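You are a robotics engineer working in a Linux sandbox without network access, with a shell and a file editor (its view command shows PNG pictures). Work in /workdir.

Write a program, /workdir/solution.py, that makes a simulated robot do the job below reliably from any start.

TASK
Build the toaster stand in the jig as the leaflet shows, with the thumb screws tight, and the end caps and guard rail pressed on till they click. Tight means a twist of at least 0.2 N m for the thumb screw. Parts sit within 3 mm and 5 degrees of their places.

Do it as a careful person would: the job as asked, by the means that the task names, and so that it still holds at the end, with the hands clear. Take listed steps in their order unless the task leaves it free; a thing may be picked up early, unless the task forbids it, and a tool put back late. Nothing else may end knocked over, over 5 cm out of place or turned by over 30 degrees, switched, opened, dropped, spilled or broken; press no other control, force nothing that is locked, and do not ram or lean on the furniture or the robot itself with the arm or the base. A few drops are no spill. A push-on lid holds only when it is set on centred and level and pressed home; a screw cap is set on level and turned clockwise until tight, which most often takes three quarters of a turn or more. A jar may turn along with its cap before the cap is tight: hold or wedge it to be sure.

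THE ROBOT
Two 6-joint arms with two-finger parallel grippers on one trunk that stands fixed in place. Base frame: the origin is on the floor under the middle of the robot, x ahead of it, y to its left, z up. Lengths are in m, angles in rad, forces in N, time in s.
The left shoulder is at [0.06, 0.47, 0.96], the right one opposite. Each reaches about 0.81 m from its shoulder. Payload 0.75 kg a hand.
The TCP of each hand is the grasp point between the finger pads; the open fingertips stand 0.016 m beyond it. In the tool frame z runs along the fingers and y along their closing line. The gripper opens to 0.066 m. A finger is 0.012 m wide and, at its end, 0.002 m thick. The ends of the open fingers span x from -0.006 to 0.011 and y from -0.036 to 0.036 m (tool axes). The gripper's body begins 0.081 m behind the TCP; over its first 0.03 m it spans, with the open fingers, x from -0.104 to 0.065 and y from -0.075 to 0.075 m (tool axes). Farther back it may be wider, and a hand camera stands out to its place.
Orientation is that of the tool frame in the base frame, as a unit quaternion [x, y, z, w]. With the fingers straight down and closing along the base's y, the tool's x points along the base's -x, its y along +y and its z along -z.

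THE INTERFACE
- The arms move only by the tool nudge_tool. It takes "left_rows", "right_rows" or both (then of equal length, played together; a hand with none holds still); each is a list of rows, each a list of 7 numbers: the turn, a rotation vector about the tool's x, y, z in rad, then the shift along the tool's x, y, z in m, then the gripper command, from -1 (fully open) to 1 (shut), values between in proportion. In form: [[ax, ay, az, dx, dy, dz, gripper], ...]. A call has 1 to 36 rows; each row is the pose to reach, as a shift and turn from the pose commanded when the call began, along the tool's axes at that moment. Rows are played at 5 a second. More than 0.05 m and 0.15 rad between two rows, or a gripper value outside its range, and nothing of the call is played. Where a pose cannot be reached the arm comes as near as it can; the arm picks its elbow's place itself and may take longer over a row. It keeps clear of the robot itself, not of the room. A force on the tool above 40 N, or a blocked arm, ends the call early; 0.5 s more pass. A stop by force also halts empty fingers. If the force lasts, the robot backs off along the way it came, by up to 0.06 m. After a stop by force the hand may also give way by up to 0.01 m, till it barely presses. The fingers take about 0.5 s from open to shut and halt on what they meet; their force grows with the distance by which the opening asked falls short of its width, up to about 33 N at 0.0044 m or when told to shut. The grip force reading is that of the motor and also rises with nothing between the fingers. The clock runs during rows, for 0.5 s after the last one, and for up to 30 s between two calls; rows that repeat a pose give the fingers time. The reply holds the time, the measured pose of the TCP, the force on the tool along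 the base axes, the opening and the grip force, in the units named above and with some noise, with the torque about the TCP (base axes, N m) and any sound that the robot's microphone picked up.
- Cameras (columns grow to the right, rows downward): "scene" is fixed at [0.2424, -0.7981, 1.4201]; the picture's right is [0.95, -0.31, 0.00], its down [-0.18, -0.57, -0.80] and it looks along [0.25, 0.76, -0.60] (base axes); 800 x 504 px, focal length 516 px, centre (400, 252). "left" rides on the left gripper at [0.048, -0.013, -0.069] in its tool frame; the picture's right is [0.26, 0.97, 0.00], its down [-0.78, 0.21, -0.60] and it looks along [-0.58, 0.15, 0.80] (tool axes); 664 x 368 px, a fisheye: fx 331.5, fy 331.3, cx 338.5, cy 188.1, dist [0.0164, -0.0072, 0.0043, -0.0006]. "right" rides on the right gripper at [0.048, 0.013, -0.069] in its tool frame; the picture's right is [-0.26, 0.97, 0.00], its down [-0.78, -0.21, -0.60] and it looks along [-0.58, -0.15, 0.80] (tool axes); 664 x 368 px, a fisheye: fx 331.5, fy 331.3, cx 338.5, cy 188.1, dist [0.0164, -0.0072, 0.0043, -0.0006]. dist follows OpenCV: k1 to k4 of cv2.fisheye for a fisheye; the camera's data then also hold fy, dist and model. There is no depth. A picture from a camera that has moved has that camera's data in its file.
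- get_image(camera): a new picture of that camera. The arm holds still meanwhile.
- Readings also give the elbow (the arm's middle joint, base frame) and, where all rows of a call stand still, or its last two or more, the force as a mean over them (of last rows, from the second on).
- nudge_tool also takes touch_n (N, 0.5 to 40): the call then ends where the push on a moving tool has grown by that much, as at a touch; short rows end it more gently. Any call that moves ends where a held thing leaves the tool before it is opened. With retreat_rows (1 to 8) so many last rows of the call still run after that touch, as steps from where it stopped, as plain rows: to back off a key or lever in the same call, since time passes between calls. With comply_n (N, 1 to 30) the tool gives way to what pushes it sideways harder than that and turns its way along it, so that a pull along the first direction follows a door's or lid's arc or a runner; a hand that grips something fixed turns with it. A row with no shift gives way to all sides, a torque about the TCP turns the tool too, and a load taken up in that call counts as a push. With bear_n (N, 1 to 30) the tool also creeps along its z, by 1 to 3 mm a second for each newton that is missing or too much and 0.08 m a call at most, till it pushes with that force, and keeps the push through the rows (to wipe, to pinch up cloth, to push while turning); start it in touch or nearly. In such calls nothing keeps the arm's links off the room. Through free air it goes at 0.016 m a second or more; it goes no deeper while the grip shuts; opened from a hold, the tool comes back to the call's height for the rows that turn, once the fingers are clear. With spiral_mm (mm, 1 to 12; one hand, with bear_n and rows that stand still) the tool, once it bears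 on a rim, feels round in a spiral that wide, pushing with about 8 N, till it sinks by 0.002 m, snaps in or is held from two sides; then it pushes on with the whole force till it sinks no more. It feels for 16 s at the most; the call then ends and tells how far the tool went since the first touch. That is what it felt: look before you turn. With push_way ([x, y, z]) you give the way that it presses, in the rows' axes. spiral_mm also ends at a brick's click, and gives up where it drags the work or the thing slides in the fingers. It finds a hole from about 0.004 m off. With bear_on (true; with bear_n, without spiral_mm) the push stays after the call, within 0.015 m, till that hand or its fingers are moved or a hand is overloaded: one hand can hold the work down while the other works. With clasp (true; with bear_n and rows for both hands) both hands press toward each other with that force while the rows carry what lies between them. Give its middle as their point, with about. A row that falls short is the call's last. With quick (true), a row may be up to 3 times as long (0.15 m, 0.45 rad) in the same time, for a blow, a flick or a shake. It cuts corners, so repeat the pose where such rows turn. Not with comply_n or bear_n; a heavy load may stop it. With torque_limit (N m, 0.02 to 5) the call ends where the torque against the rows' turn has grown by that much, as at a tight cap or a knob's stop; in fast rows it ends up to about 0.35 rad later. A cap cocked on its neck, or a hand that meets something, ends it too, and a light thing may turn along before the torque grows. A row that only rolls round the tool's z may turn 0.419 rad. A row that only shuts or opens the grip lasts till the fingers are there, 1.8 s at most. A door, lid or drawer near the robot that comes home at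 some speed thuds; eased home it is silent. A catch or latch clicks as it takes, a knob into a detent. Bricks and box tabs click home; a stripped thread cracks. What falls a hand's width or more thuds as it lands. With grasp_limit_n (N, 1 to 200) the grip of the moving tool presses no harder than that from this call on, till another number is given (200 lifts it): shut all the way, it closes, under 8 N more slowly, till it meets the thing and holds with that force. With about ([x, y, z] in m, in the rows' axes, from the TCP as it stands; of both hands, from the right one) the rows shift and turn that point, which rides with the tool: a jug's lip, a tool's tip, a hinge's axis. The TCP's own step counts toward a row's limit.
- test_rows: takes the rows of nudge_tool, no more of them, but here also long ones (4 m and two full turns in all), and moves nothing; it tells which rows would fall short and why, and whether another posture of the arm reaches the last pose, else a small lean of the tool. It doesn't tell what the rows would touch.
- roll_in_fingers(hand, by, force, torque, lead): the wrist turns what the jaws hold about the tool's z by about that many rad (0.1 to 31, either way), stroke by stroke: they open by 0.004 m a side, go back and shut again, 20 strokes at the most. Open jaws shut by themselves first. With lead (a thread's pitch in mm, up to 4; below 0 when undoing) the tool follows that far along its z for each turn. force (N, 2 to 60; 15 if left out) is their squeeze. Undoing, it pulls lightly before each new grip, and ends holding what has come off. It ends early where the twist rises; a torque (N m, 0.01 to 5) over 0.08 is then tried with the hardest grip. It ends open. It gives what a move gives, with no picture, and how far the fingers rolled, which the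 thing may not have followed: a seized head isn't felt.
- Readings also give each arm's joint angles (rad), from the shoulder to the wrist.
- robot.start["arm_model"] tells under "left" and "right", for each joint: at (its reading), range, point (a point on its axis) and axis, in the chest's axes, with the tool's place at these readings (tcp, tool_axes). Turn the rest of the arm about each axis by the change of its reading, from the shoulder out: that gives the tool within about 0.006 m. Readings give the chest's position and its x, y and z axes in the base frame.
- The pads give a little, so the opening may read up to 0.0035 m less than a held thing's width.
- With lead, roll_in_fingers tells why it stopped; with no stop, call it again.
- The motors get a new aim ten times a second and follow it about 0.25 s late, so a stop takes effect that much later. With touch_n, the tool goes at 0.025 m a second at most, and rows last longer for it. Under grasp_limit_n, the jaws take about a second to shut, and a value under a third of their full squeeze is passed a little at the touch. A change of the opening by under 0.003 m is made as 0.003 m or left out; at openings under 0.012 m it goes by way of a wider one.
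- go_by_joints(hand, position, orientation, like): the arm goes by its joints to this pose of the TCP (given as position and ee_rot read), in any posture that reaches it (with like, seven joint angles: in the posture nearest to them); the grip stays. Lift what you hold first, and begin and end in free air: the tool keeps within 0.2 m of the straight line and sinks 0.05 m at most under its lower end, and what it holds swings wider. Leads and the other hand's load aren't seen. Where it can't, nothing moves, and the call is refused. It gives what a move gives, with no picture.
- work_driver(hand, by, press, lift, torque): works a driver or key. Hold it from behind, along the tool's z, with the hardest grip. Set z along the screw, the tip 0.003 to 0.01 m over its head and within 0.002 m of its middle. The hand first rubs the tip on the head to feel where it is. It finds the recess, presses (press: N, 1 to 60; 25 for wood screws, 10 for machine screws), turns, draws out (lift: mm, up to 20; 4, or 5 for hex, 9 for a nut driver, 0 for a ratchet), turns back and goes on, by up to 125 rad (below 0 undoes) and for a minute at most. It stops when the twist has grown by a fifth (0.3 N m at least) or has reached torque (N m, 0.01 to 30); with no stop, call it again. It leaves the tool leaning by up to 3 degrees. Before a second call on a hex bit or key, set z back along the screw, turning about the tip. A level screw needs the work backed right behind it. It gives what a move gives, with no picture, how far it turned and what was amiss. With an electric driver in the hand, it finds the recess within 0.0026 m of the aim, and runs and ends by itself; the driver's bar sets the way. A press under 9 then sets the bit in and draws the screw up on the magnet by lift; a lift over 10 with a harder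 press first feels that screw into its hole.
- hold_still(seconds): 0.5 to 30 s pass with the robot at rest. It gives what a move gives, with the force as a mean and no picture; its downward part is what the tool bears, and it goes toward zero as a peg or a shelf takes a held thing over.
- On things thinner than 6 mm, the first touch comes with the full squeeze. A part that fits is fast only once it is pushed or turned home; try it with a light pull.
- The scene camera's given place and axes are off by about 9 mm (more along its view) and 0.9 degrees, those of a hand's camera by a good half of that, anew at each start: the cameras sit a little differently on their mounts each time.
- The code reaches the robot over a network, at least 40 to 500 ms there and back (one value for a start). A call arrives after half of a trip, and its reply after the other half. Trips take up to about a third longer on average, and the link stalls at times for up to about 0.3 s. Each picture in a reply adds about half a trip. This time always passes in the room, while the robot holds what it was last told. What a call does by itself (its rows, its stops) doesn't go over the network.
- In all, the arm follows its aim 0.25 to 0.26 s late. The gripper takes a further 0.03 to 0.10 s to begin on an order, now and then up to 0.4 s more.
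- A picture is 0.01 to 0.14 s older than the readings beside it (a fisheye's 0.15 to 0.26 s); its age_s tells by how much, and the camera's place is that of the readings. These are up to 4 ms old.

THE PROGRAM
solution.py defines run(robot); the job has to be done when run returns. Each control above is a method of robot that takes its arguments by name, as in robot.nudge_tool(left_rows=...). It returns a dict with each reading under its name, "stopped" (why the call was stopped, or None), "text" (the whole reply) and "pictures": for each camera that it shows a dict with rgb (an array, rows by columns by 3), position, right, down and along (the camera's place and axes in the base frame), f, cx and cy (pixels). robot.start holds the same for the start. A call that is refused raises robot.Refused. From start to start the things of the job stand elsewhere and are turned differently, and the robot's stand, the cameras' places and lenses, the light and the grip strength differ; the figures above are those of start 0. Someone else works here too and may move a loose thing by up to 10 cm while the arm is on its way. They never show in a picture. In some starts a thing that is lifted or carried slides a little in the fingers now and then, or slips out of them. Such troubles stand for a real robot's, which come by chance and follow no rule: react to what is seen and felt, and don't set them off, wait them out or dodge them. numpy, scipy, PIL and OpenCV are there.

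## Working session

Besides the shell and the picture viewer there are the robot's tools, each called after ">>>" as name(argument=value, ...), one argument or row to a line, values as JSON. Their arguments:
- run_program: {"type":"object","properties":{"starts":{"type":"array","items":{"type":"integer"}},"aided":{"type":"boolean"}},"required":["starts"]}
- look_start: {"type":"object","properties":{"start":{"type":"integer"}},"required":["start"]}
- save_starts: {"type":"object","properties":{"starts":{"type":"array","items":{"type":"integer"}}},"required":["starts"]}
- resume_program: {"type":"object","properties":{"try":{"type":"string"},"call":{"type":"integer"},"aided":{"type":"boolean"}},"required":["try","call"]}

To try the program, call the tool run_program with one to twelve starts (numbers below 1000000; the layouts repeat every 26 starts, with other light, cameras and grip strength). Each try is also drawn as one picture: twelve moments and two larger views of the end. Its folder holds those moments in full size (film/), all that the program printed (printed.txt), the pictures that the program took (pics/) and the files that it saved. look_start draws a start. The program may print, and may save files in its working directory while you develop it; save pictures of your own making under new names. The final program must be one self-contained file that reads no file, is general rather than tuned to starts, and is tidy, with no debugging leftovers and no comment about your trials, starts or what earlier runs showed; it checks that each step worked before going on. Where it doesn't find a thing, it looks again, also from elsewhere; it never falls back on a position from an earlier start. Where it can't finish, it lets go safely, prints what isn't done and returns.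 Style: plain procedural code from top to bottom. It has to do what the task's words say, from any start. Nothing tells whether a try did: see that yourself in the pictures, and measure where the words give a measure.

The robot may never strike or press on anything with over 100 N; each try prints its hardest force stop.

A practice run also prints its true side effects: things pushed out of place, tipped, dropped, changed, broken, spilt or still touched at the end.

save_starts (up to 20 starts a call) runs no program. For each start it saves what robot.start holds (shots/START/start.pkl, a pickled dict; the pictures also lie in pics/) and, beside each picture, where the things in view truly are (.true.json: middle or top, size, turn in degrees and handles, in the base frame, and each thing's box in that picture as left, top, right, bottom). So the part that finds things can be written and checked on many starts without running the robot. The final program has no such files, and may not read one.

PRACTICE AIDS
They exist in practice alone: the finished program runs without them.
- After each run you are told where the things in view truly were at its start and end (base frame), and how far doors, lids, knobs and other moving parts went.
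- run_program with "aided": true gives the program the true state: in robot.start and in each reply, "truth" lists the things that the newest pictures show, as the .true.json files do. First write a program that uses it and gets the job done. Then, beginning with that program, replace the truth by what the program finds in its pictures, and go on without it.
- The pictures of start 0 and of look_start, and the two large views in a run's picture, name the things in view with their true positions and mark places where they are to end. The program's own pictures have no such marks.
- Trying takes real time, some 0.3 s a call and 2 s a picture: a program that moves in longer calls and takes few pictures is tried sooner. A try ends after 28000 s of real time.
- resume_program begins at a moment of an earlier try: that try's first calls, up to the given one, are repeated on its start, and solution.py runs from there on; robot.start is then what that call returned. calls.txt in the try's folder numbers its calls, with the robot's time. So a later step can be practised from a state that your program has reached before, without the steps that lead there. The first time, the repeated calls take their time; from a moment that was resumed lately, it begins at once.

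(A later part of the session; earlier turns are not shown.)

```bash
cd /workdir; cat src/j_grasp.py src/k_seats.py
```

```text
# ---------------------------------------------------------------- choosing grips

MARGINS = (0.009, 0.005)
BACK_OFF = 0.04
PICK_LIFTS = {"frame": 0.04, "brace": 0.035, "shelf": 0.04, "screw": 0.035, "cap": 0.03, "rail": 0.04, "hook": 0.035}
GRIPS = {}


def pinches(centre, closing, approach, width, tilts, depths, cost=0.0):
    """Grips across a place of a thing (mm), leaning by each tilt about the closing line, either way round."""
    found = []
    for tilt, side, depth in itertools.product(tilts, SIDES, depths):
        R = axes_from(turn(closing * tilt * DEG) @ approach, side * closing)
        found.append((pose((centre - R @ (3, 0, depth)) * MM, R), width * MM, cost + 0.012 * max(depth - 6, 0) ** 2))
    return found


def pinches_of(kind):
    fan, half, ring = range(-90, 91, 10), range(-60, 61, 15), range(-180, 180, 10)
    if kind == "frame":
        top = [pinches((x, 0, 162.5), Y, -Z, 15, fan, [3]) for x in range(-60, 61, 15)]
        return top + [pinches((x, 0, 162.5), Z, y * Y, 15, half, [3], 0.5) for x in (-65, -22, 22, 65) for y in SIDES]
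    if kind == "brace":
        return [pinches((x, 0, 0), turn(X * roll * DEG) @ Y, turn(X * roll * DEG) @ -Z,
                        15 * (np.cos(roll * DEG) + abs(np.sin(roll * DEG))), half, [6, 10], 1.0 * (roll != 0))
                for x in range(-60, 61, 20) for roll in (-55, -45, -35, 0, 35, 45, 55)]
    if kind == "shelf":
        pocket = [pinches((-97.3, 0, z), X, -Z, 14.6, half, [9], 0.15 * (z - 13)) for z in (13, 14, 15)]
        return pocket + [pinches((-91, y, 9), Z, X, 18, half, [-8]) for y in (-25, 25)]
    if kind == "rail":
        return [pinches((x, 0, 61), turn(X * roll * DEG) @ Y, turn(X * roll * DEG) @ -Z, 6, half, [6], 0.4 * (abs(roll) < 40))
                for x in range(-60, 61, 30) for roll in range(-90, 91, 15)]
    if kind == "screw":
        return [pinches((0, 0, 21), turn(Z * a * DEG) @ X, -Z, 25.2, range(-180, 180, 10), [6, 10]) for a in range(0, 180, 15)]
    if kind == "cap":
        sides = [pinches((0, 0, 10), axis, -Z, 21.8, ring, [8, 11]) for axis in (X, Y)]
        corners = [pinches((0, 0, z), turn(Z * a * DEG) @ X, -Z, 30.4, range(-85, 86, 5), [7, 11], 0.8 + 0.05 * (z + abs(a % 90 - 45)))
                   for a in (35, 45, 55, 125, 135, 145) for z in (10, 14)]
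        return sides + corners + [pinches((0, 0, 9), Z, X, 18, range(0, 360, 15), [9], 1.0)]
    head = [pinches((-5, 0, 7), axis, -Z, width, ring, [9, 11, 13]) for axis, width in ((X, 19.2), (Y, 13.8))]
    shank = [pinches((-11, 0, -25), turn(Z * a * DEG) @ X, -Z, 3, range(0, 360, 20), [13], 1.5) for a in range(0, 180, 30)]
    return head + shank + [pinches((-17, 0, -38), Y, Z, 3, range(0, 360, 15), [9], 1.0)]


def grips_of(kind):
    """The poses of the tool on a thing, in the thing's axes, with their widths and how little each is liked."""
    if kind not in GRIPS:
        tools, widths, costs = map(np.array, zip(*itertools.chain(*pinches_of(kind))))
        clear = np.ones(len(tools), bool)
        for arm, back in itertools.product(world.arms.values(), (0, 0.012, 0.025)):
            balls = hand_at(arm, backed(tools, back), widths + 2 * MARGINS[-1])
            clear &= gap_to(balls.reshape(-1, 4), FORMS[kind], np.eye(4)).reshape(len(tools), -1).min(1) > 1.5 * MM
        GRIPS[kind] = Record(tools=tools[clear], widths=widths[clear], costs=costs[clear])
    return GRIPS[kind]


def backed(T, distance):
    return T @ pose((0, 0, -distance))


def raised(T, height):
    return pose(height * Z) @ T


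def hand_at(arm, tools, openings):
    """The balls of a hand for many poses, each with its own opening."""
    balls = placed_balls(tools, hand_balls(arm, 0))
    sides = np.repeat([0.5, -0.5, 0], [len(FINGER_BALLS), len(FINGER_BALLS), len(body_balls(1))])
    balls[..., :3] += sides[:, None] * (tools[:, :3, 1] * openings[:, None])[:, None]
    return balls


def reach_cost(arm, mass, *stages):
    """How hard it is for an arm to take a load through poses that lie near each other; infinite if it can't."""
    q = joints_for(arm, np.array(stages), true_shoulder(arm)) - arm.errors[OFFSETS]
    room = leeway(q).min(0)
    cost = 0.6 * ramp(room, 0.3, 0) ** 2 + 1.2 * ramp(q[0, ..., 2], 1.2, 0.42) ** 2 + 0.5 * ramp(q[0, ..., 4], 0.6, 0.15)
    usable = (room > 0.04) & (np.ptp(q, axis=0).max(-1) < 1) & (q[0, ..., 2] > least_bend(mass))
    return np.where(usable, cost + ramp(q[0, ..., 2] - least_bend(mass), 0.4, 0) ** 2, np.inf)


def way_cost(thing, a, b):
    return (0.5 + 8 * thing.mass) * joint_span(a, b)


def room_cost(arm, tools, widths, lift, placed):
    """How tight it is for the hand to get to these poses and lift from them, and the margin to open the fingers by."""
    def gap(chosen, poses, openings):
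        return np.concatenate([room_gap(hand_at(arm, poses[part], openings[part]), placed)
                               for part in np.array_split(chosen, len(chosen) // 300 + 1)])

    costs, gaps = np.full((len(MARGINS), len(tools)), np.inf), np.full((len(MARGINS), len(tools)), -1.0)
    free = np.arange(len(tools))
    for k in reversed(range(len(MARGINS))):
        gaps[k, free] = gap(free, tools, widths + 2 * MARGINS[k])
        free = free[gaps[k, free] > 0]
    free = np.nonzero(gaps[-1] > 0)[0]
    if len(free):
        links = chain(arm, joints_for(arm, tools[free], true_shoulder(arm)), true_shoulder(arm))
        others = [room_gap(link_balls(links), placed) - 8 * MM]
        others += [gap(free, backed(tools, back), widths + 2 * MARGINS[-1]) for back in (0.012, 0.025, BACK_OFF)]
        others += [gap(free, raised(tools, share * lift), widths) for share in (0.5, 1)]
        gaps[:, free] = np.minimum(gaps[:, free], np.min(others, 0))
        costs = np.where(gaps > 0.3 * MM, 2.5 * ramp(gaps, 7 * MM, 0) ** 2 + 0.3 * ramp(gaps, 0.025, 0), np.inf)
    costs[-1] += 0.3
    return costs.min(0), np.array(MARGINS)[costs.argmin(0)]


def costs_at(arm, thing, grips, poses, lift, chosen=None, load=None):
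    """For each pose of a thing and each grip, how hard it is to take it or leave it there, and the fingers' margin."""
    poses = np.array(poses)[:, None]
    tools = poses @ grips.tools
    costs = reach_cost(arm, thing.mass if load is None else load, tools, raised(tools, lift), backed(tools, BACK_OFF))
    costs += weight_cost(thing, poses, grips.tools)
    if chosen is not None:
        costs[:, ~chosen] = np.inf
    margins, (i, k) = np.zeros(costs.shape), np.nonzero(costs < 9)
    if len(i):
        keys = np.round(np.column_stack([tools[i, k, :3].reshape(-1, 12), grips.widths[k]]) * 2000 + 0.123)
        _, first, same = np.unique(keys, axis=0, return_index=True, return_inverse=True)
        room, margin = room_cost(arm, tools[i, k][first], grips.widths[k][first], lift, obstacles([thing]))
        margins[i, k] = margin[same]
        costs[i, k] += room[same]
    return np.where(margins > 0, costs, np.inf), margins


def some_of(costs, count):
    """A mixed choice of the cheaper grips, as a mask."""
    chosen = np.zeros(len(costs), bool)
    chosen[np.argsort(costs - RANDOM.gumbel(size=len(costs)))[:count]] = True
    return chosen & np.isfinite(costs)


def hands_apart(giver, taker, grips, a, b):
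    """For pairs of grips on one thing, how near the two hands come to each other."""
    sets = []
    for arm, chosen in ((giver, a), (taker, b)):
        openings = grips.widths[chosen] + 2 * MARGINS[-1]
        balls = hand_at(arm, grips.tools[chosen], openings - MARGINS[-1])[:, ::2]
        sets.append((balls, hand_at(arm, backed(grips.tools[chosen], 0.015), openings)[:, 1::2]))
    ours, theirs = (np.concatenate(pair, 1).astype(np.float32) for pair in sets)
    flat = theirs.reshape(-1, 4)
    return np.array([((cdist(flat[:, :3], balls[:, :3]) - balls[:, 3]).min(1) - flat[:, 3]).reshape(len(b), -1).min(1)
                     for balls in ours])


def hand_over_plan(thing, grips, giver, start, end):
    """The cheapest way to pass a thing to the other hand: its cost, both grips' numbers and the pose in the air."""
    taker = other_arm(giver)
    a, b = (np.nonzero(some_of(each.costs, 45))[0] for each in (start, end))
    if not len(a) or not len(b):
        return np.inf, None, None, None
    gaps = hands_apart(giver, taker, grips, a, b)
    pairs = start.costs[a, None] + end.costs[b] + np.where(gaps > 3 * MM, 2 * ramp(gaps, 0.025, 0) ** 2, np.inf)
    count = min(4000, 1200000 // pairs.size, 30000 // len(a))
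    poses = np.tile(np.eye(4), (count, 1, 1, 1))
    lean = RANDOM.normal(size=(count, 3)) * (1, 1, 0) * (0.8 if thing.mass < 0.08 else 0.1 * (thing.mass < 0.4))
    poses[:, 0, :3, :3] = Rotation.from_rotvec(lean).as_matrix() @ spin(RANDOM.uniform(-np.pi, np.pi, count), 2)
    poses[:, 0, :3, 3] = RANDOM.uniform((0.3, -0.15, 0.9), (0.52, 0.15, 1.15), (count, 3))
    poses[:, 0, :3, 3] -= poses[:, 0, :3, :3] @ grips.tools[a, :3, 3].mean(0)
    poses = poses[room_gap(placed_balls(poses[:, 0], thing.form.balls), obstacles([thing])) > 0.03]
    ours, theirs = (reach_cost(arm, thing.mass, poses @ tools, backed(poses @ tools, BACK_OFF))
                    + weight_cost(thing, poses, tools) + way_cost(thing, readings_for(arm, poses @ tools), q)
                    for arm, tools, q in ((giver, grips.tools[a], start.q[a]), (taker, grips.tools[b], end.q[b])))
    total = pairs + ours[:, :, None] + theirs[:, None] + 2 * poses[:, :, 2, 3, None] - 2
    for h, i, k in zip(*np.unravel_index(np.argsort(total, None)[:300:3], total.shape)):
        if np.isfinite(total[h, i, k]):
            balls = [arm_balls(arm, true_links(arm, readings_for(arm, poses[h, 0] @ grips.tools[n])), 0.03)
                     for arm, n in ((giver, a[i]), (taker, b[k]))]
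            forearms = min(ball_gap(balls[0][-6:], balls[1]), ball_gap(balls[1][-6:], balls[0]))
            if min(forearms, room_gap(np.vstack(balls), obstacles([thing]))) > 0.025:
                return total[h, i, k], a[i], b[k], poses[h, 0]
    return np.inf, None, None, None


def stations_for(thing):
    """Poses in which a small thing can be left on the shelf, to be taken anew."""
    shelves = [shelf for shelf in things_of("shelf") if shelf.done]
    rests = {"cap": [np.eye(3), turn(np.pi / 2 * X), turn(-np.pi / 2 * X), turn(np.pi / 2 * Y), turn(-np.pi / 2 * Y)],
             "hook": RESTS["hook"][2:], "screw": [turn(69 * DEG * axis) for axis in (X, Y, -X, -Y)]}.get(thing.kind, [])
    poses = []
    for shelf, rest, y, yaw in itertools.product(shelves, rests, (-0.06, 0.06), range(0, 360, 30)):
        T = pose(R=turn(yaw * DEG * Z) @ rest)
        T[:2, 3] = (-0.03, y) - middle_of(thing.form, T)[:2]
        T[2, 3] = 0.004 - carry(T, thing.form.corners)[:, 2].min()
        poses.append(place(shelf) @ T)
    return [T for T in poses if room_gap(placed_balls(T, thing.form.balls), obstacles([thing, *shelves])) > 0.015]


def plan_move(thing, goals, shunned=()):
    """The next leg of the easiest way of a thing to one of its goals, or None: two grips and what lies between."""
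    grips, arms, holder = grips_of(thing.kind), list(world.arms.values()), in_hand(thing)
    if holder:
        grips = joined(Record(tools=inverse(thing.pose)[None], widths=[holder.width], costs=[holder.grip_cost]), grips)
    starts, ends, plans = {}, {}, []
    for arm in arms:
        if holder:
            costs = np.where((np.arange(len(grips.costs)) == 0) & (arm is holder), 0, np.inf)[None]
            margins = np.full(costs.shape, MARGINS[-1])
        else:
            costs, margins = costs_at(arm, thing, grips, [place(thing)], PICK_LIFTS[thing.kind], load=min(thing.mass, 0.25))
        for grip in shunned:
            costs += 2 * ramp(np.abs(grips.tools - grip.tool)[:, :3, :3].max((1, 2)), 0.6, 0) * (grip.arm is arm and not holder)
        starts[arm.name] = Record(costs=costs[0] + grips.costs, margins=margins[0], q=readings_for(arm, place(thing) @ grips.tools))
        costs, margins = costs_at(arm, thing, grips, goals, DEPTHS[thing.kind] + 0.012)
        ends[arm.name] = Record(costs=costs.min(0) + 2 * grips.costs, goals=costs.argmin(0), margins=margins,
                                q=readings_for(arm, np.array(goals)[costs.argmin(0)] @ grips.tools))

    def grip(arm, k, margin):
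        return Record(arm=arm, tool=grips.tools[k], width=grips.widths[k], cost=grips.costs[k], margin=margin)

    def add_plan(way, cost, arm, k, last_arm, last, between=None, margin=None):
        goal = ends[last_arm.name].goals[last]
        plans.append(Record(way=way, cost=cost, first=grip(arm, k, starts[arm.name].margins[k]), between=between, goal=goal,
                            last=grip(last_arm, last, margin or ends[last_arm.name].margins[goal, last])))

    def good_enough():
        return min(plan.cost for plan in plans) < 3 + 2 * bool(holder)

    for arm in arms:
        start, end = starts[arm.name], ends[arm.name]
        total = start.costs + end.costs - grips.costs + way_cost(thing, start.q, end.q)
        add_plan("direct", total.min(), arm, total.argmin(), arm, total.argmin())
    for arm in [] if good_enough() else arms:
        cost, a, b, T = hand_over_plan(thing, grips, arm, starts[arm.name], ends[other_arm(arm).name])
        if T is not None:
            add_plan("hand over", cost + (3 if thing.kind in SMALL else 1.5), arm, a, other_arm(arm), b, T)
    stations = [] if good_enough() else stations_for(thing)
    if stations:
        onward = np.min([(costs_at(arm, thing, grips, stations, 0.03, some_of(ends[arm.name].costs, 25))[0]
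                          + ends[arm.name].costs).min(1) for arm in arms], 0)
        drops = (0, 0.003, 0.007) if holder else (0,)
        stations = [raised(stations[k], drop) for drop in drops for k in np.argsort(onward)[:30]]
        onward = np.concatenate([np.sort(onward)[:30] + 250 * drop for drop in drops])
        for arm in arms:
            costs, margins = costs_at(arm, thing, grips, stations, 0.03, some_of(starts[arm.name].costs, 40))
            total = 0.5 * costs + starts[arm.name].costs + onward[:, None]
            s, k = np.unravel_index(total.argmin(), total.shape)
            add_plan("put down", total[s, k] + 1, arm, k, arm, k, stations[s], margins[s, k])
    best = min(plans, key=lambda plan: plan.cost)
    return best if np.isfinite(best.cost) else None


# ---------------------------------------------------------------- where the parts belong

# For each kind: how deep it sinks from first touch to its seat, and the points of it that have to find their holes.
DEPTHS = {"frame": 0.036, "brace": 0.018, "shelf": 0.012, "screw": 0.012, "cap": 0.01, "rail": 0.013, "hook": 0.0165}
TIPS = {"frame": [(x * POST_X, 0, 0) for x in SIDES], "brace": [(x * 120, 0, -7.5) for x in SIDES],
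        "shelf": [(0, y * FRAME_Y, 0) for y in SIDES], "screw": [(0, 0, -12)], "cap": oblong(0, 0, 8, 8, 0),
        "rail": [(x * BUSH_Y, 0, 0) for x in SIDES], "hook": oblong(0, 0, 2.7, 5.1, -16.5)}
RESTING = {"screw": 0.006, "cap": 0.001, "rail": 0.001}
TURNS = {"brace": 2, "rail": 2, "cap": 4, "screw": 24}


def seat(kind, name, base, at, yaw=0):
    """A place for a part on a base thing, in mm and degrees."""
    return Record(kind=kind, name=name, base=base, pose=pose(np.multiply(at, MM), turn(yaw * DEG * Z)), thing=None, pins=None,
                  turns=0, fast=False)


def mounted(kind):
    return [each.thing for each in world.seats if each.kind == kind and each.thing]


def seats_for(kind):
    """The places of one step of the leaflet, the farthest from the robot first."""
    jig, names = things_of("jig")[0], {-1: "right", 1: "left"}
    if kind == "frame":
        return [seat(kind, f"{names[y]} side frame", jig, (0, y * FRAME_Y, 12), 90 + 90 * y) for y in (1, -1)]
    frames = sorted(mounted("frame"), key=lambda frame: place(frame)[1, 3])
    if kind == "brace":
        seats = [seat(kind, f"{name} cross brace", jig, (x, 0, 68.5), 90) for name, x in zip(("back", "middle", "front"), BRACE_X)]
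        for each, x in zip(seats, BRACE_X):
            each.pins = [(frames[0], (x, 20, 56.5)), (frames[1], (-x, 20, 56.5))]
        return seats
    if kind == "shelf":
        seats = [seat(kind, "shelf", jig, (0, 0, 182))]
        seats[0].pins = [(frame, (0, 0, 170)) for frame in frames]
        return seats
    corners = [(x, y, f"{row} {names[y]}") for x, row in ((1, "back"), (-1, "front")) for y in SIDES]
    if kind == "cap":
        return [seat(kind, name + " end cap", frames[y > 0], (-y * x * POST_X, 0, 195)) for x, y, name in corners]
    shelf = mounted("shelf")[0]
    if kind == "screw":
        return [seat(kind, name + " thumb screw", shelf, (x * SCREW_X, y * FRAME_Y, 4)) for x, y, name in corners]
    if kind == "rail":
        return [seat(kind, "guard rail", shelf, (BUSH_X, 0, 4), 90)]
    return [seat(kind, f"hook {k + 3}", shelf, (POCKET_X, k * POCKET_PITCH, 18)) for k in range(-2, 3)]


def goal_of(seat, turns=0):
    """The pose of a part in its seat; a part that spans the frames goes by where their pins truly are."""
    T = place(seat.base) @ seat.pose
    if seat.pins:
        a, b = (carry(place(frame), np.multiply(point, MM)) for frame, point in seat.pins)
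        T = turned(pose((a + b) / 2, T[:3, :3]), np.cross(place(seat.base)[:3, 1], unit(b - a)))
    return T @ pose(R=turn(2 * np.pi * turns / TURNS.get(seat.kind, 1) * Z))


def plan_for(thing, seats, shunned=()):
    options = [(seat, turns) for seat in seats for turns in range(TURNS.get(thing.kind, 1))]
    plan = plan_move(thing, [goal_of(*option) for option in options], shunned)
    if plan and plan.way != "put down":
        plan.seat, plan.turns = options[plan.goal]
    return plan
```

```bash
cd /workdir; cat src/l_hands.py src/m_fasten.py
```

```text
# ---------------------------------------------------------------- taking and leaving

PADS = np.array([0.003, 0, 0.008])


def landmarks():
    return [thing for thing in world.things if thing.kind not in SMALL and not in_hand(thing)]


def look_at(camera, *things):
    """Take a picture and fit the large things and these to it; gives the view."""
    return look(camera, [*(other for other in landmarks() if not any(other is thing for thing in things)), *things])


def shows(view, thing):
    fit, count = view.fits[thing.name]
    return fit >= 0.55 and count >= 12


def belies(view, thing):
    fit, count = view.fits[thing.name]
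    return fit < 0.55 and count >= 12


def doubt_between(thing, other, points):
    """How unsure the places of some of a thing's points are, sideways, as seen from another body."""
    T, rates = place(thing), rates_between(thing, other)
    sideways = [(step_at(T[:3, 3], point) @ rates)[3:5] for point in carry(T, points)]
    return max(np.sqrt(np.linalg.eigvalsh(J @ world.spread @ J.T)[-1]) for J in sideways)


def unsettle(thing, turn_deg, shift_mm):
    """A thing at rest may have been pushed about a little."""
    loosen(thing, size_of((0.15 * turn_deg, 0.15 * turn_deg, turn_deg), (shift_mm, shift_mm, 0.15 * shift_mm)),
           middle_of(thing.form, place(thing)))


def unsettle_stand():
    for thing in landmarks():
        if thing.done or thing.kind == "jig":
            unsettle(thing, 0.1, 0.4)


def let_slip(thing, turn_deg, shift_mm):
    """A held thing may have turned about the closing line and slid between the pads."""
    tool = place(thing.parent)
    spread = size_of((0.4 * turn_deg, turn_deg, 0.4 * turn_deg), (shift_mm, 0.3 * shift_mm, shift_mm))
    loosen(thing, both(tool[:3, :3]) @ spread @ both(tool[:3, :3]).T, carry(tool, PADS))


def let_droop(thing, angle, doubt_deg):
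    """A heavy thing has sunk about the fingertips by about this angle."""
    tool = place(thing.parent)
    tips = carry(tool, (0.003, 0, 0.01))
    axis = np.append(unit(np.cross(tips - carry(place(thing), thing.form.centre), Z)), np.zeros(3))
    thing.pose = inverse(tool) @ turned(place(thing), angle * axis[:3], tips)
    loosen(thing, np.outer(axis, axis) * (doubt_deg * DEG) ** 2, tips)


def go_to(arm, T):
    """Travel to a pose; if the other arm is in the way, it makes room."""
    q, other = readings_for(arm, T), other_arm(arm)
    if leeway(q) < -0.05:
        raise Trouble("it is out of reach")
    if not other.held and ball_gap(arm_balls(arm, true_links(arm, q), 0.05), arm_balls(other, true_links(other), 0.05)) < FAR:
        park(other)
    if not travel(arm, q, ((0.025, 400), (0.013, 1200))):
        if not other.held:
            park(other)
        if not travel(arm, q, ((0.013, 1200), (0.008, 2400))):
            raise Trouble("there is no way there")


def approach(arm, target, back, tolerance):
    """Bring the pads to a pose, or to some way before it, along the fingers."""
    return bring(arm, backed(target, back), [PADS], target[:3, 2], tolerance, 3)


def close_on(thing, grip):
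    """Go for a thing and shut the fingers on it."""
    arm = grip.arm
    arm.grip = grip_for(grip.width + 2 * grip.margin)
    go_to(arm, backed(place(thing) @ grip.tool, BACK_OFF))
    if in_hand(thing):
        let_slip(thing, 1.5, 1.5)
    else:
        unsettle(thing, 1.5 if thing.kind in SMALL else 0.4, 1.5)
    view = look_at(arm.name, thing)
    trace("pre-grasp", thing.name, view.fits[thing.name], snap(view))  #D
    if belies(view, thing):
        raise Trouble("it is not where it was")
    if approach(arm, place(thing) @ grip.tool, 0.02, 1.5 * MM):
        view = look_at(arm.name, thing)
        trace("near", view.fits[thing.name], snap(view))  #D
        if not belies(view, thing) and approach(arm, place(thing) @ grip.tool, 0, 1.2 * MM):
            set_grip(arm, 1.0)
            arm.width, arm.grip_cost = grip.width, grip.cost
            trace("shut", arm.opening / MM, "of", grip.width / MM)  #D
            if -4.5 * MM < arm.opening - grip.width < 2 * MM + 0.1 * grip.width:
                return
    let_go(arm, grip.width + 2 * grip.margin)
    raise Trouble("the fingers have missed it")


def note_held(arm, thing, grip):
    """The fingers have drawn the thing between them."""
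    attach(thing, arm)
    arm.held, wanted = thing, inverse(grip.tool)
    let_slip(thing, 1.5, 1)
    step = step_at(thing.pose[:3, 3], PADS) @ step_between(thing.pose, wanted)
    rates = np.zeros((3, len(world.spread)))
    rates[:, thing.slot] = step_at(thing.pose[:3, 3], PADS)[[0, 2, 4]]
    world.spread[thing.slot, thing.slot] += np.diag([step[0], 0, step[2], 0, step[4], 0]) ** 2
    learn(rates, step[[0, 2, 4]], np.diag([1.5 * DEG, 1.5 * DEG, 0.5 * MM]) ** 2)
    thing.G0 = (arm, thing.pose.copy())  #D


def let_go(arm, opening, parent=None, spread=None):
    """Open the fingers and back off along them."""
    thing = arm.held
    if thing:
        attach(thing, parent)
        loosen(thing, size_of(1.5, 1.5) if spread is None else spread, middle_of(thing.form, place(thing)))
    arm.held = None
    set_grip(arm, grip_for(opening))
    glide(arm, backed(arm.pose, BACK_OFF))


def way_out(thing):
    """The first shift that lifts a thing most freely from among the others."""
    ways = [Z] + [unit((np.cos(a), np.sin(a), rise)) for rise in (2, 0.8) for a in np.arange(8) * np.pi / 4]
    arm, placed = in_hand(thing), obstacles([thing])
    balls = np.vstack([placed_balls(place(thing), thing.form.balls), placed_balls(arm.pose, hand_balls(arm, arm.opening))])
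    before = room_gap(balls[:, None], placed)
    steps = np.linspace(0.15, 1, 7) * PICK_LIFTS[thing.kind]
    rubbing = [np.maximum(np.minimum(before, 2 * MM) - room_gap((balls + np.append(way, 0) * steps[:, None, None])[:, :, None], placed),
                          0).max(1).sum() + 0.01 * (1 - way[2]) for way in ways]
    return (ways[int(np.argmin(rubbing))] if thing.kind in ("hook", "screw") else Z) * PICK_LIFTS[thing.kind]


def slide_nearer(arm):
    """Draw the held thing along its tray till the elbow is bent enough to lift it."""
    thing, wanted = arm.held, least_bend(arm.held.mass) + 0.1
    middle, placed = middle_of(thing.form, place(thing)), obstacles([thing, *things_of("shelf tray")])
    steps = np.vstack([np.zeros(3), RANDOM.uniform((-0.11, -0.04, -0.35), (0, 0.04, 0.35), (500, 3))])
    tools = np.array([[shifted(turned(arm.pose, yaw * Z, middle), (x, y, -0.002)) for x, y, yaw in share * steps] for share in (0.5, 1)])
    balls = np.concatenate([placed_balls(tools, hand_balls(arm, arm.opening)), placed_balls(tools @ thing.pose, thing.form.balls)], -2)
    q = readings_for(arm, tools[-1])
    merit = np.minimum(q[:, 2], wanted) - np.linalg.norm(steps * (1, 1, 0.2), axis=1) - ramp(leeway(q), 0.15, 0)
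    merit -= ramp(room_gap(balls, placed).min(0), 0.014, 0.006)
    trace("slide", steps[merit.argmax()] * 1000, arm.q[2], q[merit.argmax(), 2])  #D
    if arm.q[2] < wanted:
        arm.borne = 0.0
        glide(arm, tools[-1, merit.argmax()], speed=0.2, free=False)
        arm.borne = 1.0


def see_held(arm):
    """Find how the held thing sits in the fingers."""
    for turn_deg, shift_mm in ((1.5, 1.5), (6, 5)):
        let_slip(arm.held, turn_deg, shift_mm)
        view = look_at(arm.name, arm.held)
        trace("held", view.fits[arm.held.name], in_hand_text(arm), snap(view))  #D
        if not belies(view, arm.held):
            return
    raise Trouble("it has shifted in the fingers")


def pick_up(thing, grip):
    arm = grip.arm
    close_on(thing, grip)
    thing.home, arm.borne = place(thing), 1.0
    note_held(arm, thing, grip)
    if thing.kind == "shelf":
        slide_nearer(arm)
    glide(arm, shifted(arm.pose, way_out(thing)), speed=0.25)
    if thing.kind == "shelf":
        let_droop(thing, 2 * DEG, 2)
    trace("lifted", arm.opening / MM)  #D
    for other in world.things:
        if not other.done and other is not thing and norm(middle_of(other.form, place(other)) - thing.home[:3, 3]) < 0.2:
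            unsettle(other, 0.3, 0.7)
    see_held(arm)


def carry_to(arm, T):
    go_to(arm, T @ inverse(arm.held.pose))


def pass_over(thing, plan):
    """Pass a thing from one hand to the other in the air."""
    giver, taker = plan.first.arm, plan.last.arm
    carry_to(giver, plan.between)
    see_held(giver)
    if thing.kind == "shelf":
        let_droop(thing, 0, 2)
        if go_to_see(taker, carry(place(thing), [plan.last.tool[:3, 3], thing.form.centre]), 0.18, 0.3, lowest=10 * DEG):
            view = look_at(taker.name, thing)
            trace("observer", view.fits[thing.name], in_hand_text(giver), snap(view))  #D
    grip = Record(**{**vars(plan.last), "margin": MARGINS[thing.kind in SMALL]})
    close_on(thing, grip)
    giver.held, taker.borne = None, 1.0
    set_grip(giver, grip_for(giver.width + 2 * grip.margin))
    note_held(taker, thing, grip)
    glide(giver, backed(giver.pose, BACK_OFF))
    park(giver)
    see_held(taker)


def put_down(arm, T, margin):
    """Leave the held thing at rest in a pose."""
    thing = arm.held
    carry_to(arm, raised(T, 0.03))
    look_at(arm.name, thing)
    bring(arm, raised(T, 0.008) @ inverse(thing.pose), thing.pose[None, :3, 3], -Z, 2 * MM, 2)
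    glide(arm, raised(T, -0.001) @ inverse(thing.pose), free=False)
    let_go(arm, arm.width + 2 * margin, spread=size_of(6, 3))
    view = look_at(arm.name, thing)
    trace("put down", view.fits[thing.name], snap(view))  #D
    if belies(view, thing):
        raise Trouble("it has rolled away")


# ---------------------------------------------------------------- fitting a part into its seat

def tips_of(kind):
    return np.multiply(TIPS[kind], MM)


def gauge(arm, seat, least):
    """Look, also with the other hand, until it is sure enough how the held part stands to its seat."""
    thing, other, eyes, tips = arm.held, other_arm(arm), [], tips_of(seat.kind)
    see_held(arm)
    for count in range(3):
        trace("doubt", doubt_between(thing, seat.base, tips) / MM)  #D
        if count >= least and doubt_between(thing, seat.base, tips) < (0.8 if thing.kind in SMALL else 0.6) * MM:
            break
        points = np.vstack([carry(place(thing), tips), carry(raised(goal_of(seat), DEPTHS[thing.kind]), tips)])
        near, far = (0.1, 0.22 + 0.1 * count) if thing.kind in SMALL else (0.2, 0.38)
        if go_to_see(other, points, near, far, eyes, 10 * DEG):
            view = look_at(other.name, thing)
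            trace("observer", view.fits[thing.name], view.fits[seat.base.name], in_hand_text(arm), snap(view))  #D
            eyes.append(view.pose[:3, 3])


def height_over(thing, goal):
    tips = tips_of(thing.kind)
    return carry(inverse(goal) @ place(thing), tips)[:, 2].mean() - tips[:, 2].mean()


def wiggle(arm, target, radius, twist=0.0):
    """Go round a pose in a widening and narrowing spiral."""
    size = np.sin(np.linspace(0.25, 1, 24) * np.pi)
    around = np.arange(24) * np.pi / 4
    poses = [turned(shifted(target, radius * s * np.array([np.cos(a), np.sin(a), 0])), twist * s * np.sin(0.6 * a) * Z)
             for s, a in zip(size, around)]
    follow(arm, readings_for(arm, poses), free=False)


def sink(arm, seat, turns):
    """Lower the held part into its seat; False if it stays on top."""
    thing, depth, rest = arm.held, DEPTHS[seat.kind], RESTING.get(seat.kind, 0)
    goal = goal_of(seat, turns)
    tips = carry(thing.pose, tips_of(thing.kind))

    def tool_at(height):
        return raised(goal, height) @ inverse(thing.pose)

    bring(arm, tool_at(depth + 0.004), tips, -Z, 0.9 * MM, 5)
    height = depth + 0.004
    while height > rest - 3 * MM:
        lower = max(height - (0.01 if height > depth else 0.008), rest - 3 * MM)
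        glide(arm, tool_at(lower), start=tool_at(height), speed=0.15, free=False)
        height = lower
        trace("sink", height / MM, "is", height_over(thing, goal) / MM, off_target(arm, tool_at(height), tips, -Z)[0] / MM, arm.opening / MM)  #D
        for radius in (2.5 * MM, 4.5 * MM, None):
            if height_over(thing, goal) < max(height, rest) + 3.5 * MM:
                break
            if radius is None:
                return False
            wiggle(arm, tool_at(height), radius, 0.3 * radius / max(np.ptp(tips, axis=0).max() / 2, 0.02))
            trace("wiggled", height_over(thing, goal) / MM)  #D
    return True


def set_in(arm, seat, turns):
    """Bring the held part over its seat and lower it in."""
    thing, hover = arm.held, DEPTHS[seat.kind] + 0.012
    carry_to(arm, raised(goal_of(seat, turns), hover))
    mark_point("hover")  #D
    for attempt in range(3):
        gauge(arm, seat, 1 if attempt or thing.kind not in SMALL else 0)
        sunk = sink(arm, seat, turns)
        unsettle_stand()
        if sunk:
            return
        glide(arm, raised(goal_of(seat, turns), hover) @ inverse(thing.pose), free=False)
    raise Trouble("it does not go in")


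def misfit(seat):
    """How far a part seems to be from its seat, where 1 is the most that may be."""
    turns = range(TURNS.get(seat.kind, 1))
    steps = np.array([step_between(goal_of(seat, k), place(seat.thing)) for k in turns])
    if seat.kind == "screw":
        steps[:, 2], steps[:, 5] = 0, max(steps[0, 5] - RESTING["screw"] * (not seat.fast), 0)
    return np.maximum(np.linalg.norm(steps[:, :3], axis=1) / (4.5 * DEG), np.linalg.norm(steps[:, 3:], axis=1) / (2.8 * MM)).min()


def seen_in_seat(arm, seat):
    """Look whether a part is in its seat, and from other sides if that is in doubt."""
    thing, eyes = seat.thing, []
    points = carry(goal_of(seat), np.vstack([tips_of(seat.kind), thing.form.centre]))
    for count in range(3):
        if count == 0 or go_to_see(arm, points, *((0.1, 0.22) if seat.kind in SMALL else (0.2, 0.38)), eyes, 10 * DEG):
            view = look_at(arm.name, thing)
            trace("left", view.fits[thing.name], misfit(seat), step_between(goal_of(seat, seat.turns), place(thing)) * np.repeat([1 / DEG, 1 / MM], 3), snap(view))  #D
            if shows(view, thing) and misfit(seat) < (1 if count else 0.8):
                return True
            eyes.append(view.pose[:3, 3])
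            loosen(thing, size_of(1.5, 1.5), middle_of(thing.form, place(thing)))
    return False


# ---------------------------------------------------------------- screws

KNOB, KNOB_MARGIN, STROKE_STEP, PITCH, TIGHT = 0.0252, 0.006, 6 * DEG, 0.001, 0.2


def screw_frame(seat):
    """The seat of a screw, with the base's axes as far as the shelf is level."""
    T = goal_of(seat)
    return pose(T[:3, 3], axes_from(T[:3, 2], Y))


def stroke_poses(seat, grip, angles, height):
    return np.array([screw_frame(seat) @ pose(height * Z, turn(angle * Z)) @ grip for angle in angles])


def stroke_costs(arm, tools, screw):
    """How hard it is to have the open hand at each of a row of poses on a knob."""
    gaps = room_gap(hand_at(arm, tools, np.full(len(tools), KNOB + 2 * KNOB_MARGIN)), obstacles([screw]))
    return reach_cost(arm, 0, tools, raised(tools, 0.006), backed(tools, 0.02)) + 2 * ramp(gaps, 7 * MM, 0) + 9 * (gaps < 2 * MM)


def stroke_plan(arm, seat):
    """The grip on a knob and the angles, clockwise, of the stroke that turns it fastest and with most ease."""
    angles, best = -np.arange(81) * STROKE_STEP, Record(merit=0)
    for grip, _, cost in pinches((0, 0, 21), X, -Z, KNOB / MM, range(-85, 86, 5), [7, 11]):
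        tools = stroke_poses(seat, grip, angles, 0)
        costs = stroke_costs(arm, tools, seat.thing) + cost
        swings = np.abs(np.diff(readings_for(arm, tools), axis=0)).max(1)
        for first in range(60):
            for last in range(first + 1, first + 21):
                if max(costs[first], costs[last]) > 5 or swings[last - 1] > 0.4:
                    break
                merit = (last - first) / (1 + costs[first:last + 1].max()) / (4 + 1.2 * np.maximum(swings[first:last], 0.15).sum())
                if merit > best.merit:
                    best = Record(merit=merit, arm=arm, grip=grip, angles=angles[first:last + 1])
    return best


def swing(arm, poses, grip):
    """Shut or open the fingers, then go briskly through some poses; gives the twist about the upright at the end."""
    arm.grip = grip
    aims = aims_for(arm, paced(arm, readings_for(arm, poses), 2))
    return play(arm, np.vstack([arm.aim, aims, aims[-1]]), free=grip < 1, quick=True)[arm.name + "_wrist_torque"][2]


def start_thread(arm, seat):
    """Turn a screw that has just been set in, as far as the hand comes with it."""
    axis = screw_frame(seat)
    tools = np.array([turned(arm.pose, -k * STROKE_STEP * axis[:3, 2], axis[:3, 3]) for k in range(21)])
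    easy = (stroke_costs(arm, tools, arm.held) < 4)[1:] & (np.abs(np.diff(readings_for(arm, tools), axis=0)).max(1) < 0.4)
    count = np.cumprod(easy).sum()
    if count:
        follow(arm, paced(arm, readings_for(arm, raised(tools[:count + 1], -2 * MM))), free=False)
    seat.turned = count * STROKE_STEP


def return_stroke(arm, poses):
    swing(arm, poses[::-1], grip_for(KNOB + 2 * KNOB_MARGIN))
    across, along = off_target(arm, poses[0], [PADS], poses[0][:3, 2])
    if across > 2 * MM or abs(along) > 2.5 * MM:
        approach(arm, poses[0], 0, 1.2 * MM)


def twist_borne(arm, poses):
    """The most twist that the shut fingers put on a knob, over what the same steps take with open fingers."""
    felt = []
    for grip in (arm.grip, 1.0):
        felt.append([swing(arm, poses[k:k + 2], grip) for k in range(len(poses) - 1)])
        return_stroke(arm, poses)
    trace("twists", np.array(felt) * 10)  #D
    return np.max(np.subtract(felt[1], felt[0]))


def tighten(seat):
    """Turn a screw stroke by stroke till it is down and the fingers, at their hardest grip, slip on its knob."""
    screw = seat.thing
    plan = max((stroke_plan(arm, seat) for arm in world.arms.values()), key=lambda each: each.merit)
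    if not plan.merit:
        raise Trouble("it is out of reach")
    arm, twists = plan.arm, []
    trace("stroke", arm.name, plan.merit, plan.angles[[0, -1]] / DEG, np.arccos(-plan.grip[2, 2]) / DEG)  #D

    def poses():
        return stroke_poses(seat, plan.grip, plan.angles, max(RESTING["screw"] - PITCH * seat.turned / (2 * np.pi), 0))

    arm.grip = grip_for(KNOB + 2 * KNOB_MARGIN)
    go_to(arm, backed(poses()[0], BACK_OFF))
    look_at(arm.name, screw)
    if not (approach(arm, poses()[0], 0.02, 1.5 * MM) and approach(arm, poses()[0], 0, 1.2 * MM)):
        let_go(arm, KNOB + 2 * KNOB_MARGIN)
        raise Trouble("the fingers do not get to its knob")
    down, twist = 2 * np.pi * RESTING["screw"] / PITCH, 0
    for last in max(seat.turned, down) + np.array([1.2, 2.5, 4, 7]):
        for _ in range(200):
            if seat.turned > last:
                break
            twists.append(swing(arm, raised(poses(), -1.5 * MM), 1.0))
            seat.turned += np.ptp(plan.angles)
            return_stroke(arm, poses())
            if len(twists) > 4 and min(twists[-2:]) > np.median(twists) + TIGHT:
                break
        trace("turned", seat.turned / 2 / np.pi, np.array(twists[-8:]) * 10, np.median(twists or [0]))  #D
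        twist = twist_borne(arm, poses()[:6])
        if twist > TIGHT + 0.03:
            break
    glide(arm, backed(arm.pose, BACK_OFF))
    unsettle_stand()
    set_place(screw, raised(goal_of(seat), 0.003), size_of(1, (0.5, 0.5, 3)), seat.base)
    for watcher, far in ((arm, 0.16), (other_arm(arm), 0.2), (arm, 0.25)):
        if go_to_see(watcher, carry(goal_of(seat), (0, 0, 0.014)), 0.1, far, [carry(goal_of(seat), (0, 0, 0.2))], 10 * DEG):
            view = look_at(watcher.name, screw)
            trace("down?", view.fits[screw.name], height_over(screw, goal_of(seat)) / MM, twist, snap(view))  #D
            if shows(view, screw) and height_over(screw, goal_of(seat)) < 1.5 * MM:
                break
    else:
        seat.turned = down * (1 - height_over(screw, goal_of(seat)) / RESTING["screw"])
        raise Trouble("it has not gone down")
    if twist < TIGHT:
        raise Trouble("it is not felt to be tight")
    seat.fast = True


# ---------------------------------------------------------------- push fits

def press(arm, point, forces):
    """Bear down on a point harder and harder till it clicks; the aims allow for the give of the joints."""
    q, clicks, height = arm.q, world.clicks, arm.pose[2, 3]
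    give = SOFTNESS * torques_from(true_links(arm), Z, point)
    for force in forces:
        aim = np.clip(aims_for(arm, q[None])[0] - force * give, LOW - 0.1, HIGH)
        reply = play(arm, np.linspace(arm.aim, aim, 4)[[1, 2, 3, 3]], free=False)
        rd(arm, "press %d sunk %.1f" % (force, (height - arm.pose[2, 3]) / MM))  #D
        if world.clicks > clicks or reply["stopped"] or arm.pose[2, 3] < height - 7 * MM:
            break
    follow(arm, [arm.q, arm.q], free=False)
    unsettle_stand()
    return world.clicks > clicks


def press_on_top(seat):
    """Press a part home with the tips of the shut fingers."""
    thing = seat.thing
    top = np.array([0, 0, thing.form.high[2]])
    azimuths = range(0, 180, 10) if seat.kind == "cap" else range(-40, 41, 10)
    tilts = range(-80, 81, 10) if seat.kind == "cap" else (-75, -65, -55, 55, 65, 75)
    tools = place(thing) @ [grip for a in azimuths for grip, _, _ in pinches(top / MM, turn(a * DEG * Z) @ X, -Z, 0, tilts, [12])]
    options = []
    for arm in world.arms.values():
        touching = tools.copy()
        for _ in range(12):
            touching[room_gap(hand_at(arm, touching, np.zeros(len(tools))), [(thing.form, place(thing))]) < 0, 2, 3] += MM
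        costs = reach_cost(arm, 0, touching, raised(touching, 0.02), raised(touching, -0.03)) + RANDOM.random(len(tools))
        costs += room_cost(arm, raised(touching, -2 * MM), np.full(len(tools), -2 * MARGINS[-1]), 0.02, obstacles([thing]))[0]
        options.append((costs.min(), arm, touching[costs.argmin()]))
    cost, arm, T = min(options, key=lambda option: option[0])
    if not np.isfinite(cost):
        raise Trouble("it is out of reach")
    arm.grip, grip = 1.0, inverse(place(thing)) @ T
    go_to(arm, raised(T, 0.02))
    look_at(arm.name, thing)
    T = place(thing) @ grip
    bring(arm, raised(T, 0.004), [PADS], -Z, 1.2 * MM, 3)
    glide(arm, raised(T, -0.003), speed=0.15, free=False)
    seat.fast = press(arm, carry(place(thing), top), (15, 22, 29, 35, 40))
    glide(arm, raised(T, 0.03), free=False)
    if not seat.fast:
        raise Trouble("it has not clicked")
```

```bash
cd /workdir; sed -n 1,40p t8.py; for s in 78 81 82 84; do echo == $s; grep -E "find .* -|find (shelf|frame|small)" runs/033_start$s/log.txt | cut -d' ' -f4- | head -24; done
```

```text
exec(open('/workdir/final.py').read());exec(open('/workdir/devx.py').read())
import resource
np.set_printoptions(precision=1)
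def replay(run):
    calls=load_calls(run)
    class F: start=calls[0][2]
    set_up(F);views=[picture_of(c,F.start) for c in ('scene','left','right')]
    for v in views[1:]: measure_fingers(v)
    jig=add_thing('jig',jig_from(views),size_of((.02,.02,4),(20,20,.1)))
    for v in views*2: measure_things(v,[jig])
    for k,kw,r in calls[1:]:
        if k!='get_image': take_reading(r);continue
        v=picture_of(kw['camera'],r);measure_things(v,[jig]);views.append(v)
    for v in views: measure_things(v,[jig])
    for v in views: refresh(v)
    return views
def to_truth(s):
    tr=shots_truth(s);t=[t for t in tr if t['name']=='assembly jig'][0]
    return pose((*t['centre'][:2],.74),rz(t['yaw']%180-90))@inverse(world.things[0].pose),tr
if __name__=='__main__':
  for run in sys.argv[1:]:
    t=time.time();views=replay(run);G,tr=to_truth(int(run.split('start')[1]));print(run,'%.1fs'%(time.time()-t),[round(v.fits['jig 1'][0],2) for v in views])
    wide=[v for v in views[1:13]];J=world.things[0].pose[:3,3]
    for kind,z0,z1 in (('frame',.79,.96),('shelf',.745,.79),('brace',.742,.79),('rail',.76,.83)):
        t=time.time();P=proposals(kind,wide,np.r_[J[0]-.35,J[1]-.6,z0],np.r_[J[0]+.2,J[1]+.6,z1],COUNTS[kind]);t1=time.time()-t
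        seen=[]
        for T,v in P:
            if len(seen)>COUNTS[kind]+3: break
            if any(apart(kind,T,U)<.01 for U in seen): continue
            seen.append(T);t=time.time();U,fit,merit=try_pose(kind,wide[2::2],T,thing_hulls())
            print(' ',kind,'%.2f'%v,(G@T)[:3,3]*1000,'%.0f'%(yaw_of(G@T)/DEG),'->',(G@U)[:3,3]*1000,'%.1f fit %.2f merit %.0f'%(yaw_of(G@U)/DEG,fit,merit),'%.1fs %.1fs'%(t1,time.time()-t))
    print(resource.getrusage(0).ru_maxrss/1e3,'MB')
== 78
shelf * [521.7 269.2 771.4] tilt 0.26 fit 0.78
frame * [515.7 -415.5 851.3] tilt 0.22 fit 0.74
frame * [515.5 -480.6 850.8] tilt 0.20 fit 0.73
frame tray - [495.8 298.4 754.1] tilt 0.35 fit 0.62
frame tray * [515.7 -384.7 754.0] tilt 0.12 fit 0.81
shelf tray - [308.7 -43.9 754.9] tilt 0.20 fit 0.51
shelf tray - [569.5 -367.8 754.5] tilt 0.02 fit 0.31
shelf tray - [561.3 257.1 754.6] tilt 0.29 fit 0.60
shelf tray - [411.8 -10.9 754.5] tilt 0.00 fit 0.32
shelf tray - [469.7 -421.7 754.6] tilt 0.32 fit 0.39
small tray - [491.1 -502.4 769.2] tilt 0.08 fit 0.32
small tray - [542.7 -427.0 769.3] tilt 0.01 fit 0.30
small tray - [393.8 -472.1 769.2] tilt 0.05 fit 0.25
small tray - [587.6 -464.3 769.2] tilt 0.05 fit 0.36
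small tray - [425.2 38.8 769.2] tilt 0.14 fit 0.44
brace * [514.2 -258.8 760.4] tilt 3.35 fit 0.78
brace * [516.4 -316.0 764.0] tilt 0.16 fit 0.91
brace * [516.0 -360.4 764.8] tilt 1.20 fit 0.91
cap * [359.2 -158.1 759.1] tilt 1.27 fit 0.82
cap * [359.4 -116.0 759.6] tilt 1.49 fit 0.86
cap * [358.9 -200.1 758.3] tilt 0.87 fit 0.86
cap * [404.1 -34.1 758.4] tilt 4.24 fit 0.77
screw * [359.1 -26.4 771.4] tilt 3.50 fit 0.81
hook * [433.7 -190.2 754.2] tilt 83.1 fit 0.83
== 81
shelf * [467.0 120.6 770.0] tilt 0.06 fit 0.76
frame - [464.6 -625.2 853.5] tilt 0.48 fit 0.61
frame * [463.9 -560.9 854.2] tilt 0.44 fit 0.63
frame - [427.4 119.7 850.9] tilt 0.19 fit 0.27
frame - [380.2 151.0 855.5] tilt 0.28 fit 0.31
frame - [490.7 73.9 859.5] tilt 0.24 fit 0.27
frame - [525.4 66.5 840.6] tilt 0.25 fit 0.27
frame tray * [441.3 147.8 754.1] tilt 0.03 fit 0.67
shelf tray - [259.1 -189.4 754.6] tilt 0.21 fit 0.50
shelf tray - [449.2 -564.3 754.7] tilt 0.09 fit 0.55
shelf tray - [449.7 -491.3 754.9] tilt 0.10 fit 0.59
shelf tray * [507.4 109.1 754.5] tilt 0.03 fit 0.66
small tray - [489.3 -647.1 769.3] tilt 0.22 fit 0.32
small tray - [436.9 -175.2 769.5] tilt 0.40 fit 0.54
brace - [443.2 41.8 766.4] tilt 1.96 fit 0.47
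brace - [444.2 79.3 764.8] tilt 1.39 fit 0.23
brace - [445.7 124.7 762.5] tilt 1.14 fit 0.32
brace * [464.8 -417.7 765.5] tilt 0.09 fit 0.84
brace * [464.2 -506.4 766.2] tilt 2.83 fit 0.77
brace - [507.9 212.6 767.3] tilt 1.84 fit 0.52
brace * [464.7 -461.9 765.3] tilt 0.73 fit 0.81
rail - [619.1 111.9 782.5] tilt 0.11 fit 0.53
rail * [458.9 -642.1 774.0] tilt 0.09 fit 0.69
cap * [306.8 -305.5 758.1] tilt 1.16 fit 0.74
== 82
shelf - [533.8 264.1 769.6] tilt 0.18 fit 0.55
shelf - [529.4 266.4 757.5] tilt 0.11 fit 0.38
shelf - [596.5 -440.1 778.0] tilt 0.35 fit 0.37
shelf - [617.7 -442.7 743.9] tilt 0.14 fit 0.32
shelf - [545.1 267.2 754.9] tilt 0.12 fit 0.37
frame * [534.9 -406.2 853.4] tilt 0.17 fit 0.71
frame * [535.6 -471.7 852.5] tilt 0.10 fit 0.77
frame tray * [534.8 -375.9 754.7] tilt 0.06 fit 0.77
shelf tray - [309.6 -46.7 754.4] tilt 0.06 fit 0.39
shelf tray - [526.2 295.8 754.4] tilt 0.52 fit 0.46
shelf tray - [605.1 -412.9 754.5] tilt 0.12 fit 0.37
shelf tray - [550.0 -378.9 754.4] tilt 0.08 fit 0.36
shelf tray - [479.5 -374.6 754.4] tilt 0.06 fit 0.50
small tray - [508.1 -458.5 769.3] tilt 0.11 fit 0.32
small tray - [509.9 -434.5 769.4] tilt 0.09 fit 0.32
small tray - [559.5 -455.4 769.3] tilt 0.06 fit 0.53
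small tray - [515.4 -387.3 769.3] tilt 0.07 fit 0.33
small tray - [462.5 -378.9 769.2] tilt 0.03 fit 0.31
brace * [535.0 -262.7 765.4] tilt 0.70 fit 0.86
brace * [535.6 -302.8 765.7] tilt 1.02 fit 0.91
brace * [534.7 -351.6 765.9] tilt 0.57 fit 0.91
cap * [365.4 -160.2 760.6] tilt 1.48 fit 0.87
cap - [363.9 -77.5 757.3] tilt 10.5 fit 0.52
cap * [365.5 -118.4 761.2] tilt 1.06 fit 0.76
== 84
shelf * [474.1 127.1 771.7] tilt 0.10 fit 0.83
frame * [471.0 -557.3 854.5] tilt 0.23 fit 0.78
frame * [471.7 -622.3 854.4] tilt 0.41 fit 0.78
frame tray - [448.6 155.5 754.3] tilt 0.08 fit 0.62
frame tray * [470.7 -526.9 755.1] tilt 0.10 fit 0.75
shelf tray - [264.7 -185.9 754.8] tilt 0.03 fit 0.50
shelf tray - [515.0 195.6 754.6] tilt 0.06 fit 0.44
shelf tray - [496.0 324.5 754.6] tilt 0.09 fit 0.27
shelf tray - [305.8 -116.1 754.4] tilt 0.21 fit 0.43
shelf tray - [425.4 -111.6 754.5] tilt 0.04 fit 0.33
small tray - [497.5 -648.9 769.3] tilt 0.16 fit 0.34
small tray * [344.3 -138.4 769.5] tilt 0.16 fit 0.69
brace * [471.5 -414.3 765.9] tilt 1.71 fit 0.90
brace * [470.6 -458.5 766.3] tilt 0.67 fit 0.91
brace * [469.6 -502.9 766.1] tilt 3.29 fit 0.92
cap * [312.6 -261.0 759.0] tilt 0.52 fit 0.90
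cap * [312.4 -219.0 758.8] tilt 1.11 fit 0.91
cap * [312.6 -303.1 759.2] tilt 0.73 fit 0.85
cap * [312.7 -345.2 759.2] tilt 0.91 fit 0.86
screw * [278.5 -61.6 752.0] tilt 70.0 fit 0.88
screw * [312.6 -77.2 772.9] tilt 4.46 fit 0.84
screw - [378.5 0.8 768.1] tilt 164.3 fit 0.59
screw * [292.8 -181.3 758.4] tilt 105.7 fit 0.78
screw * [290.9 -45.3 786.6] tilt 147.0 fit 0.64
```

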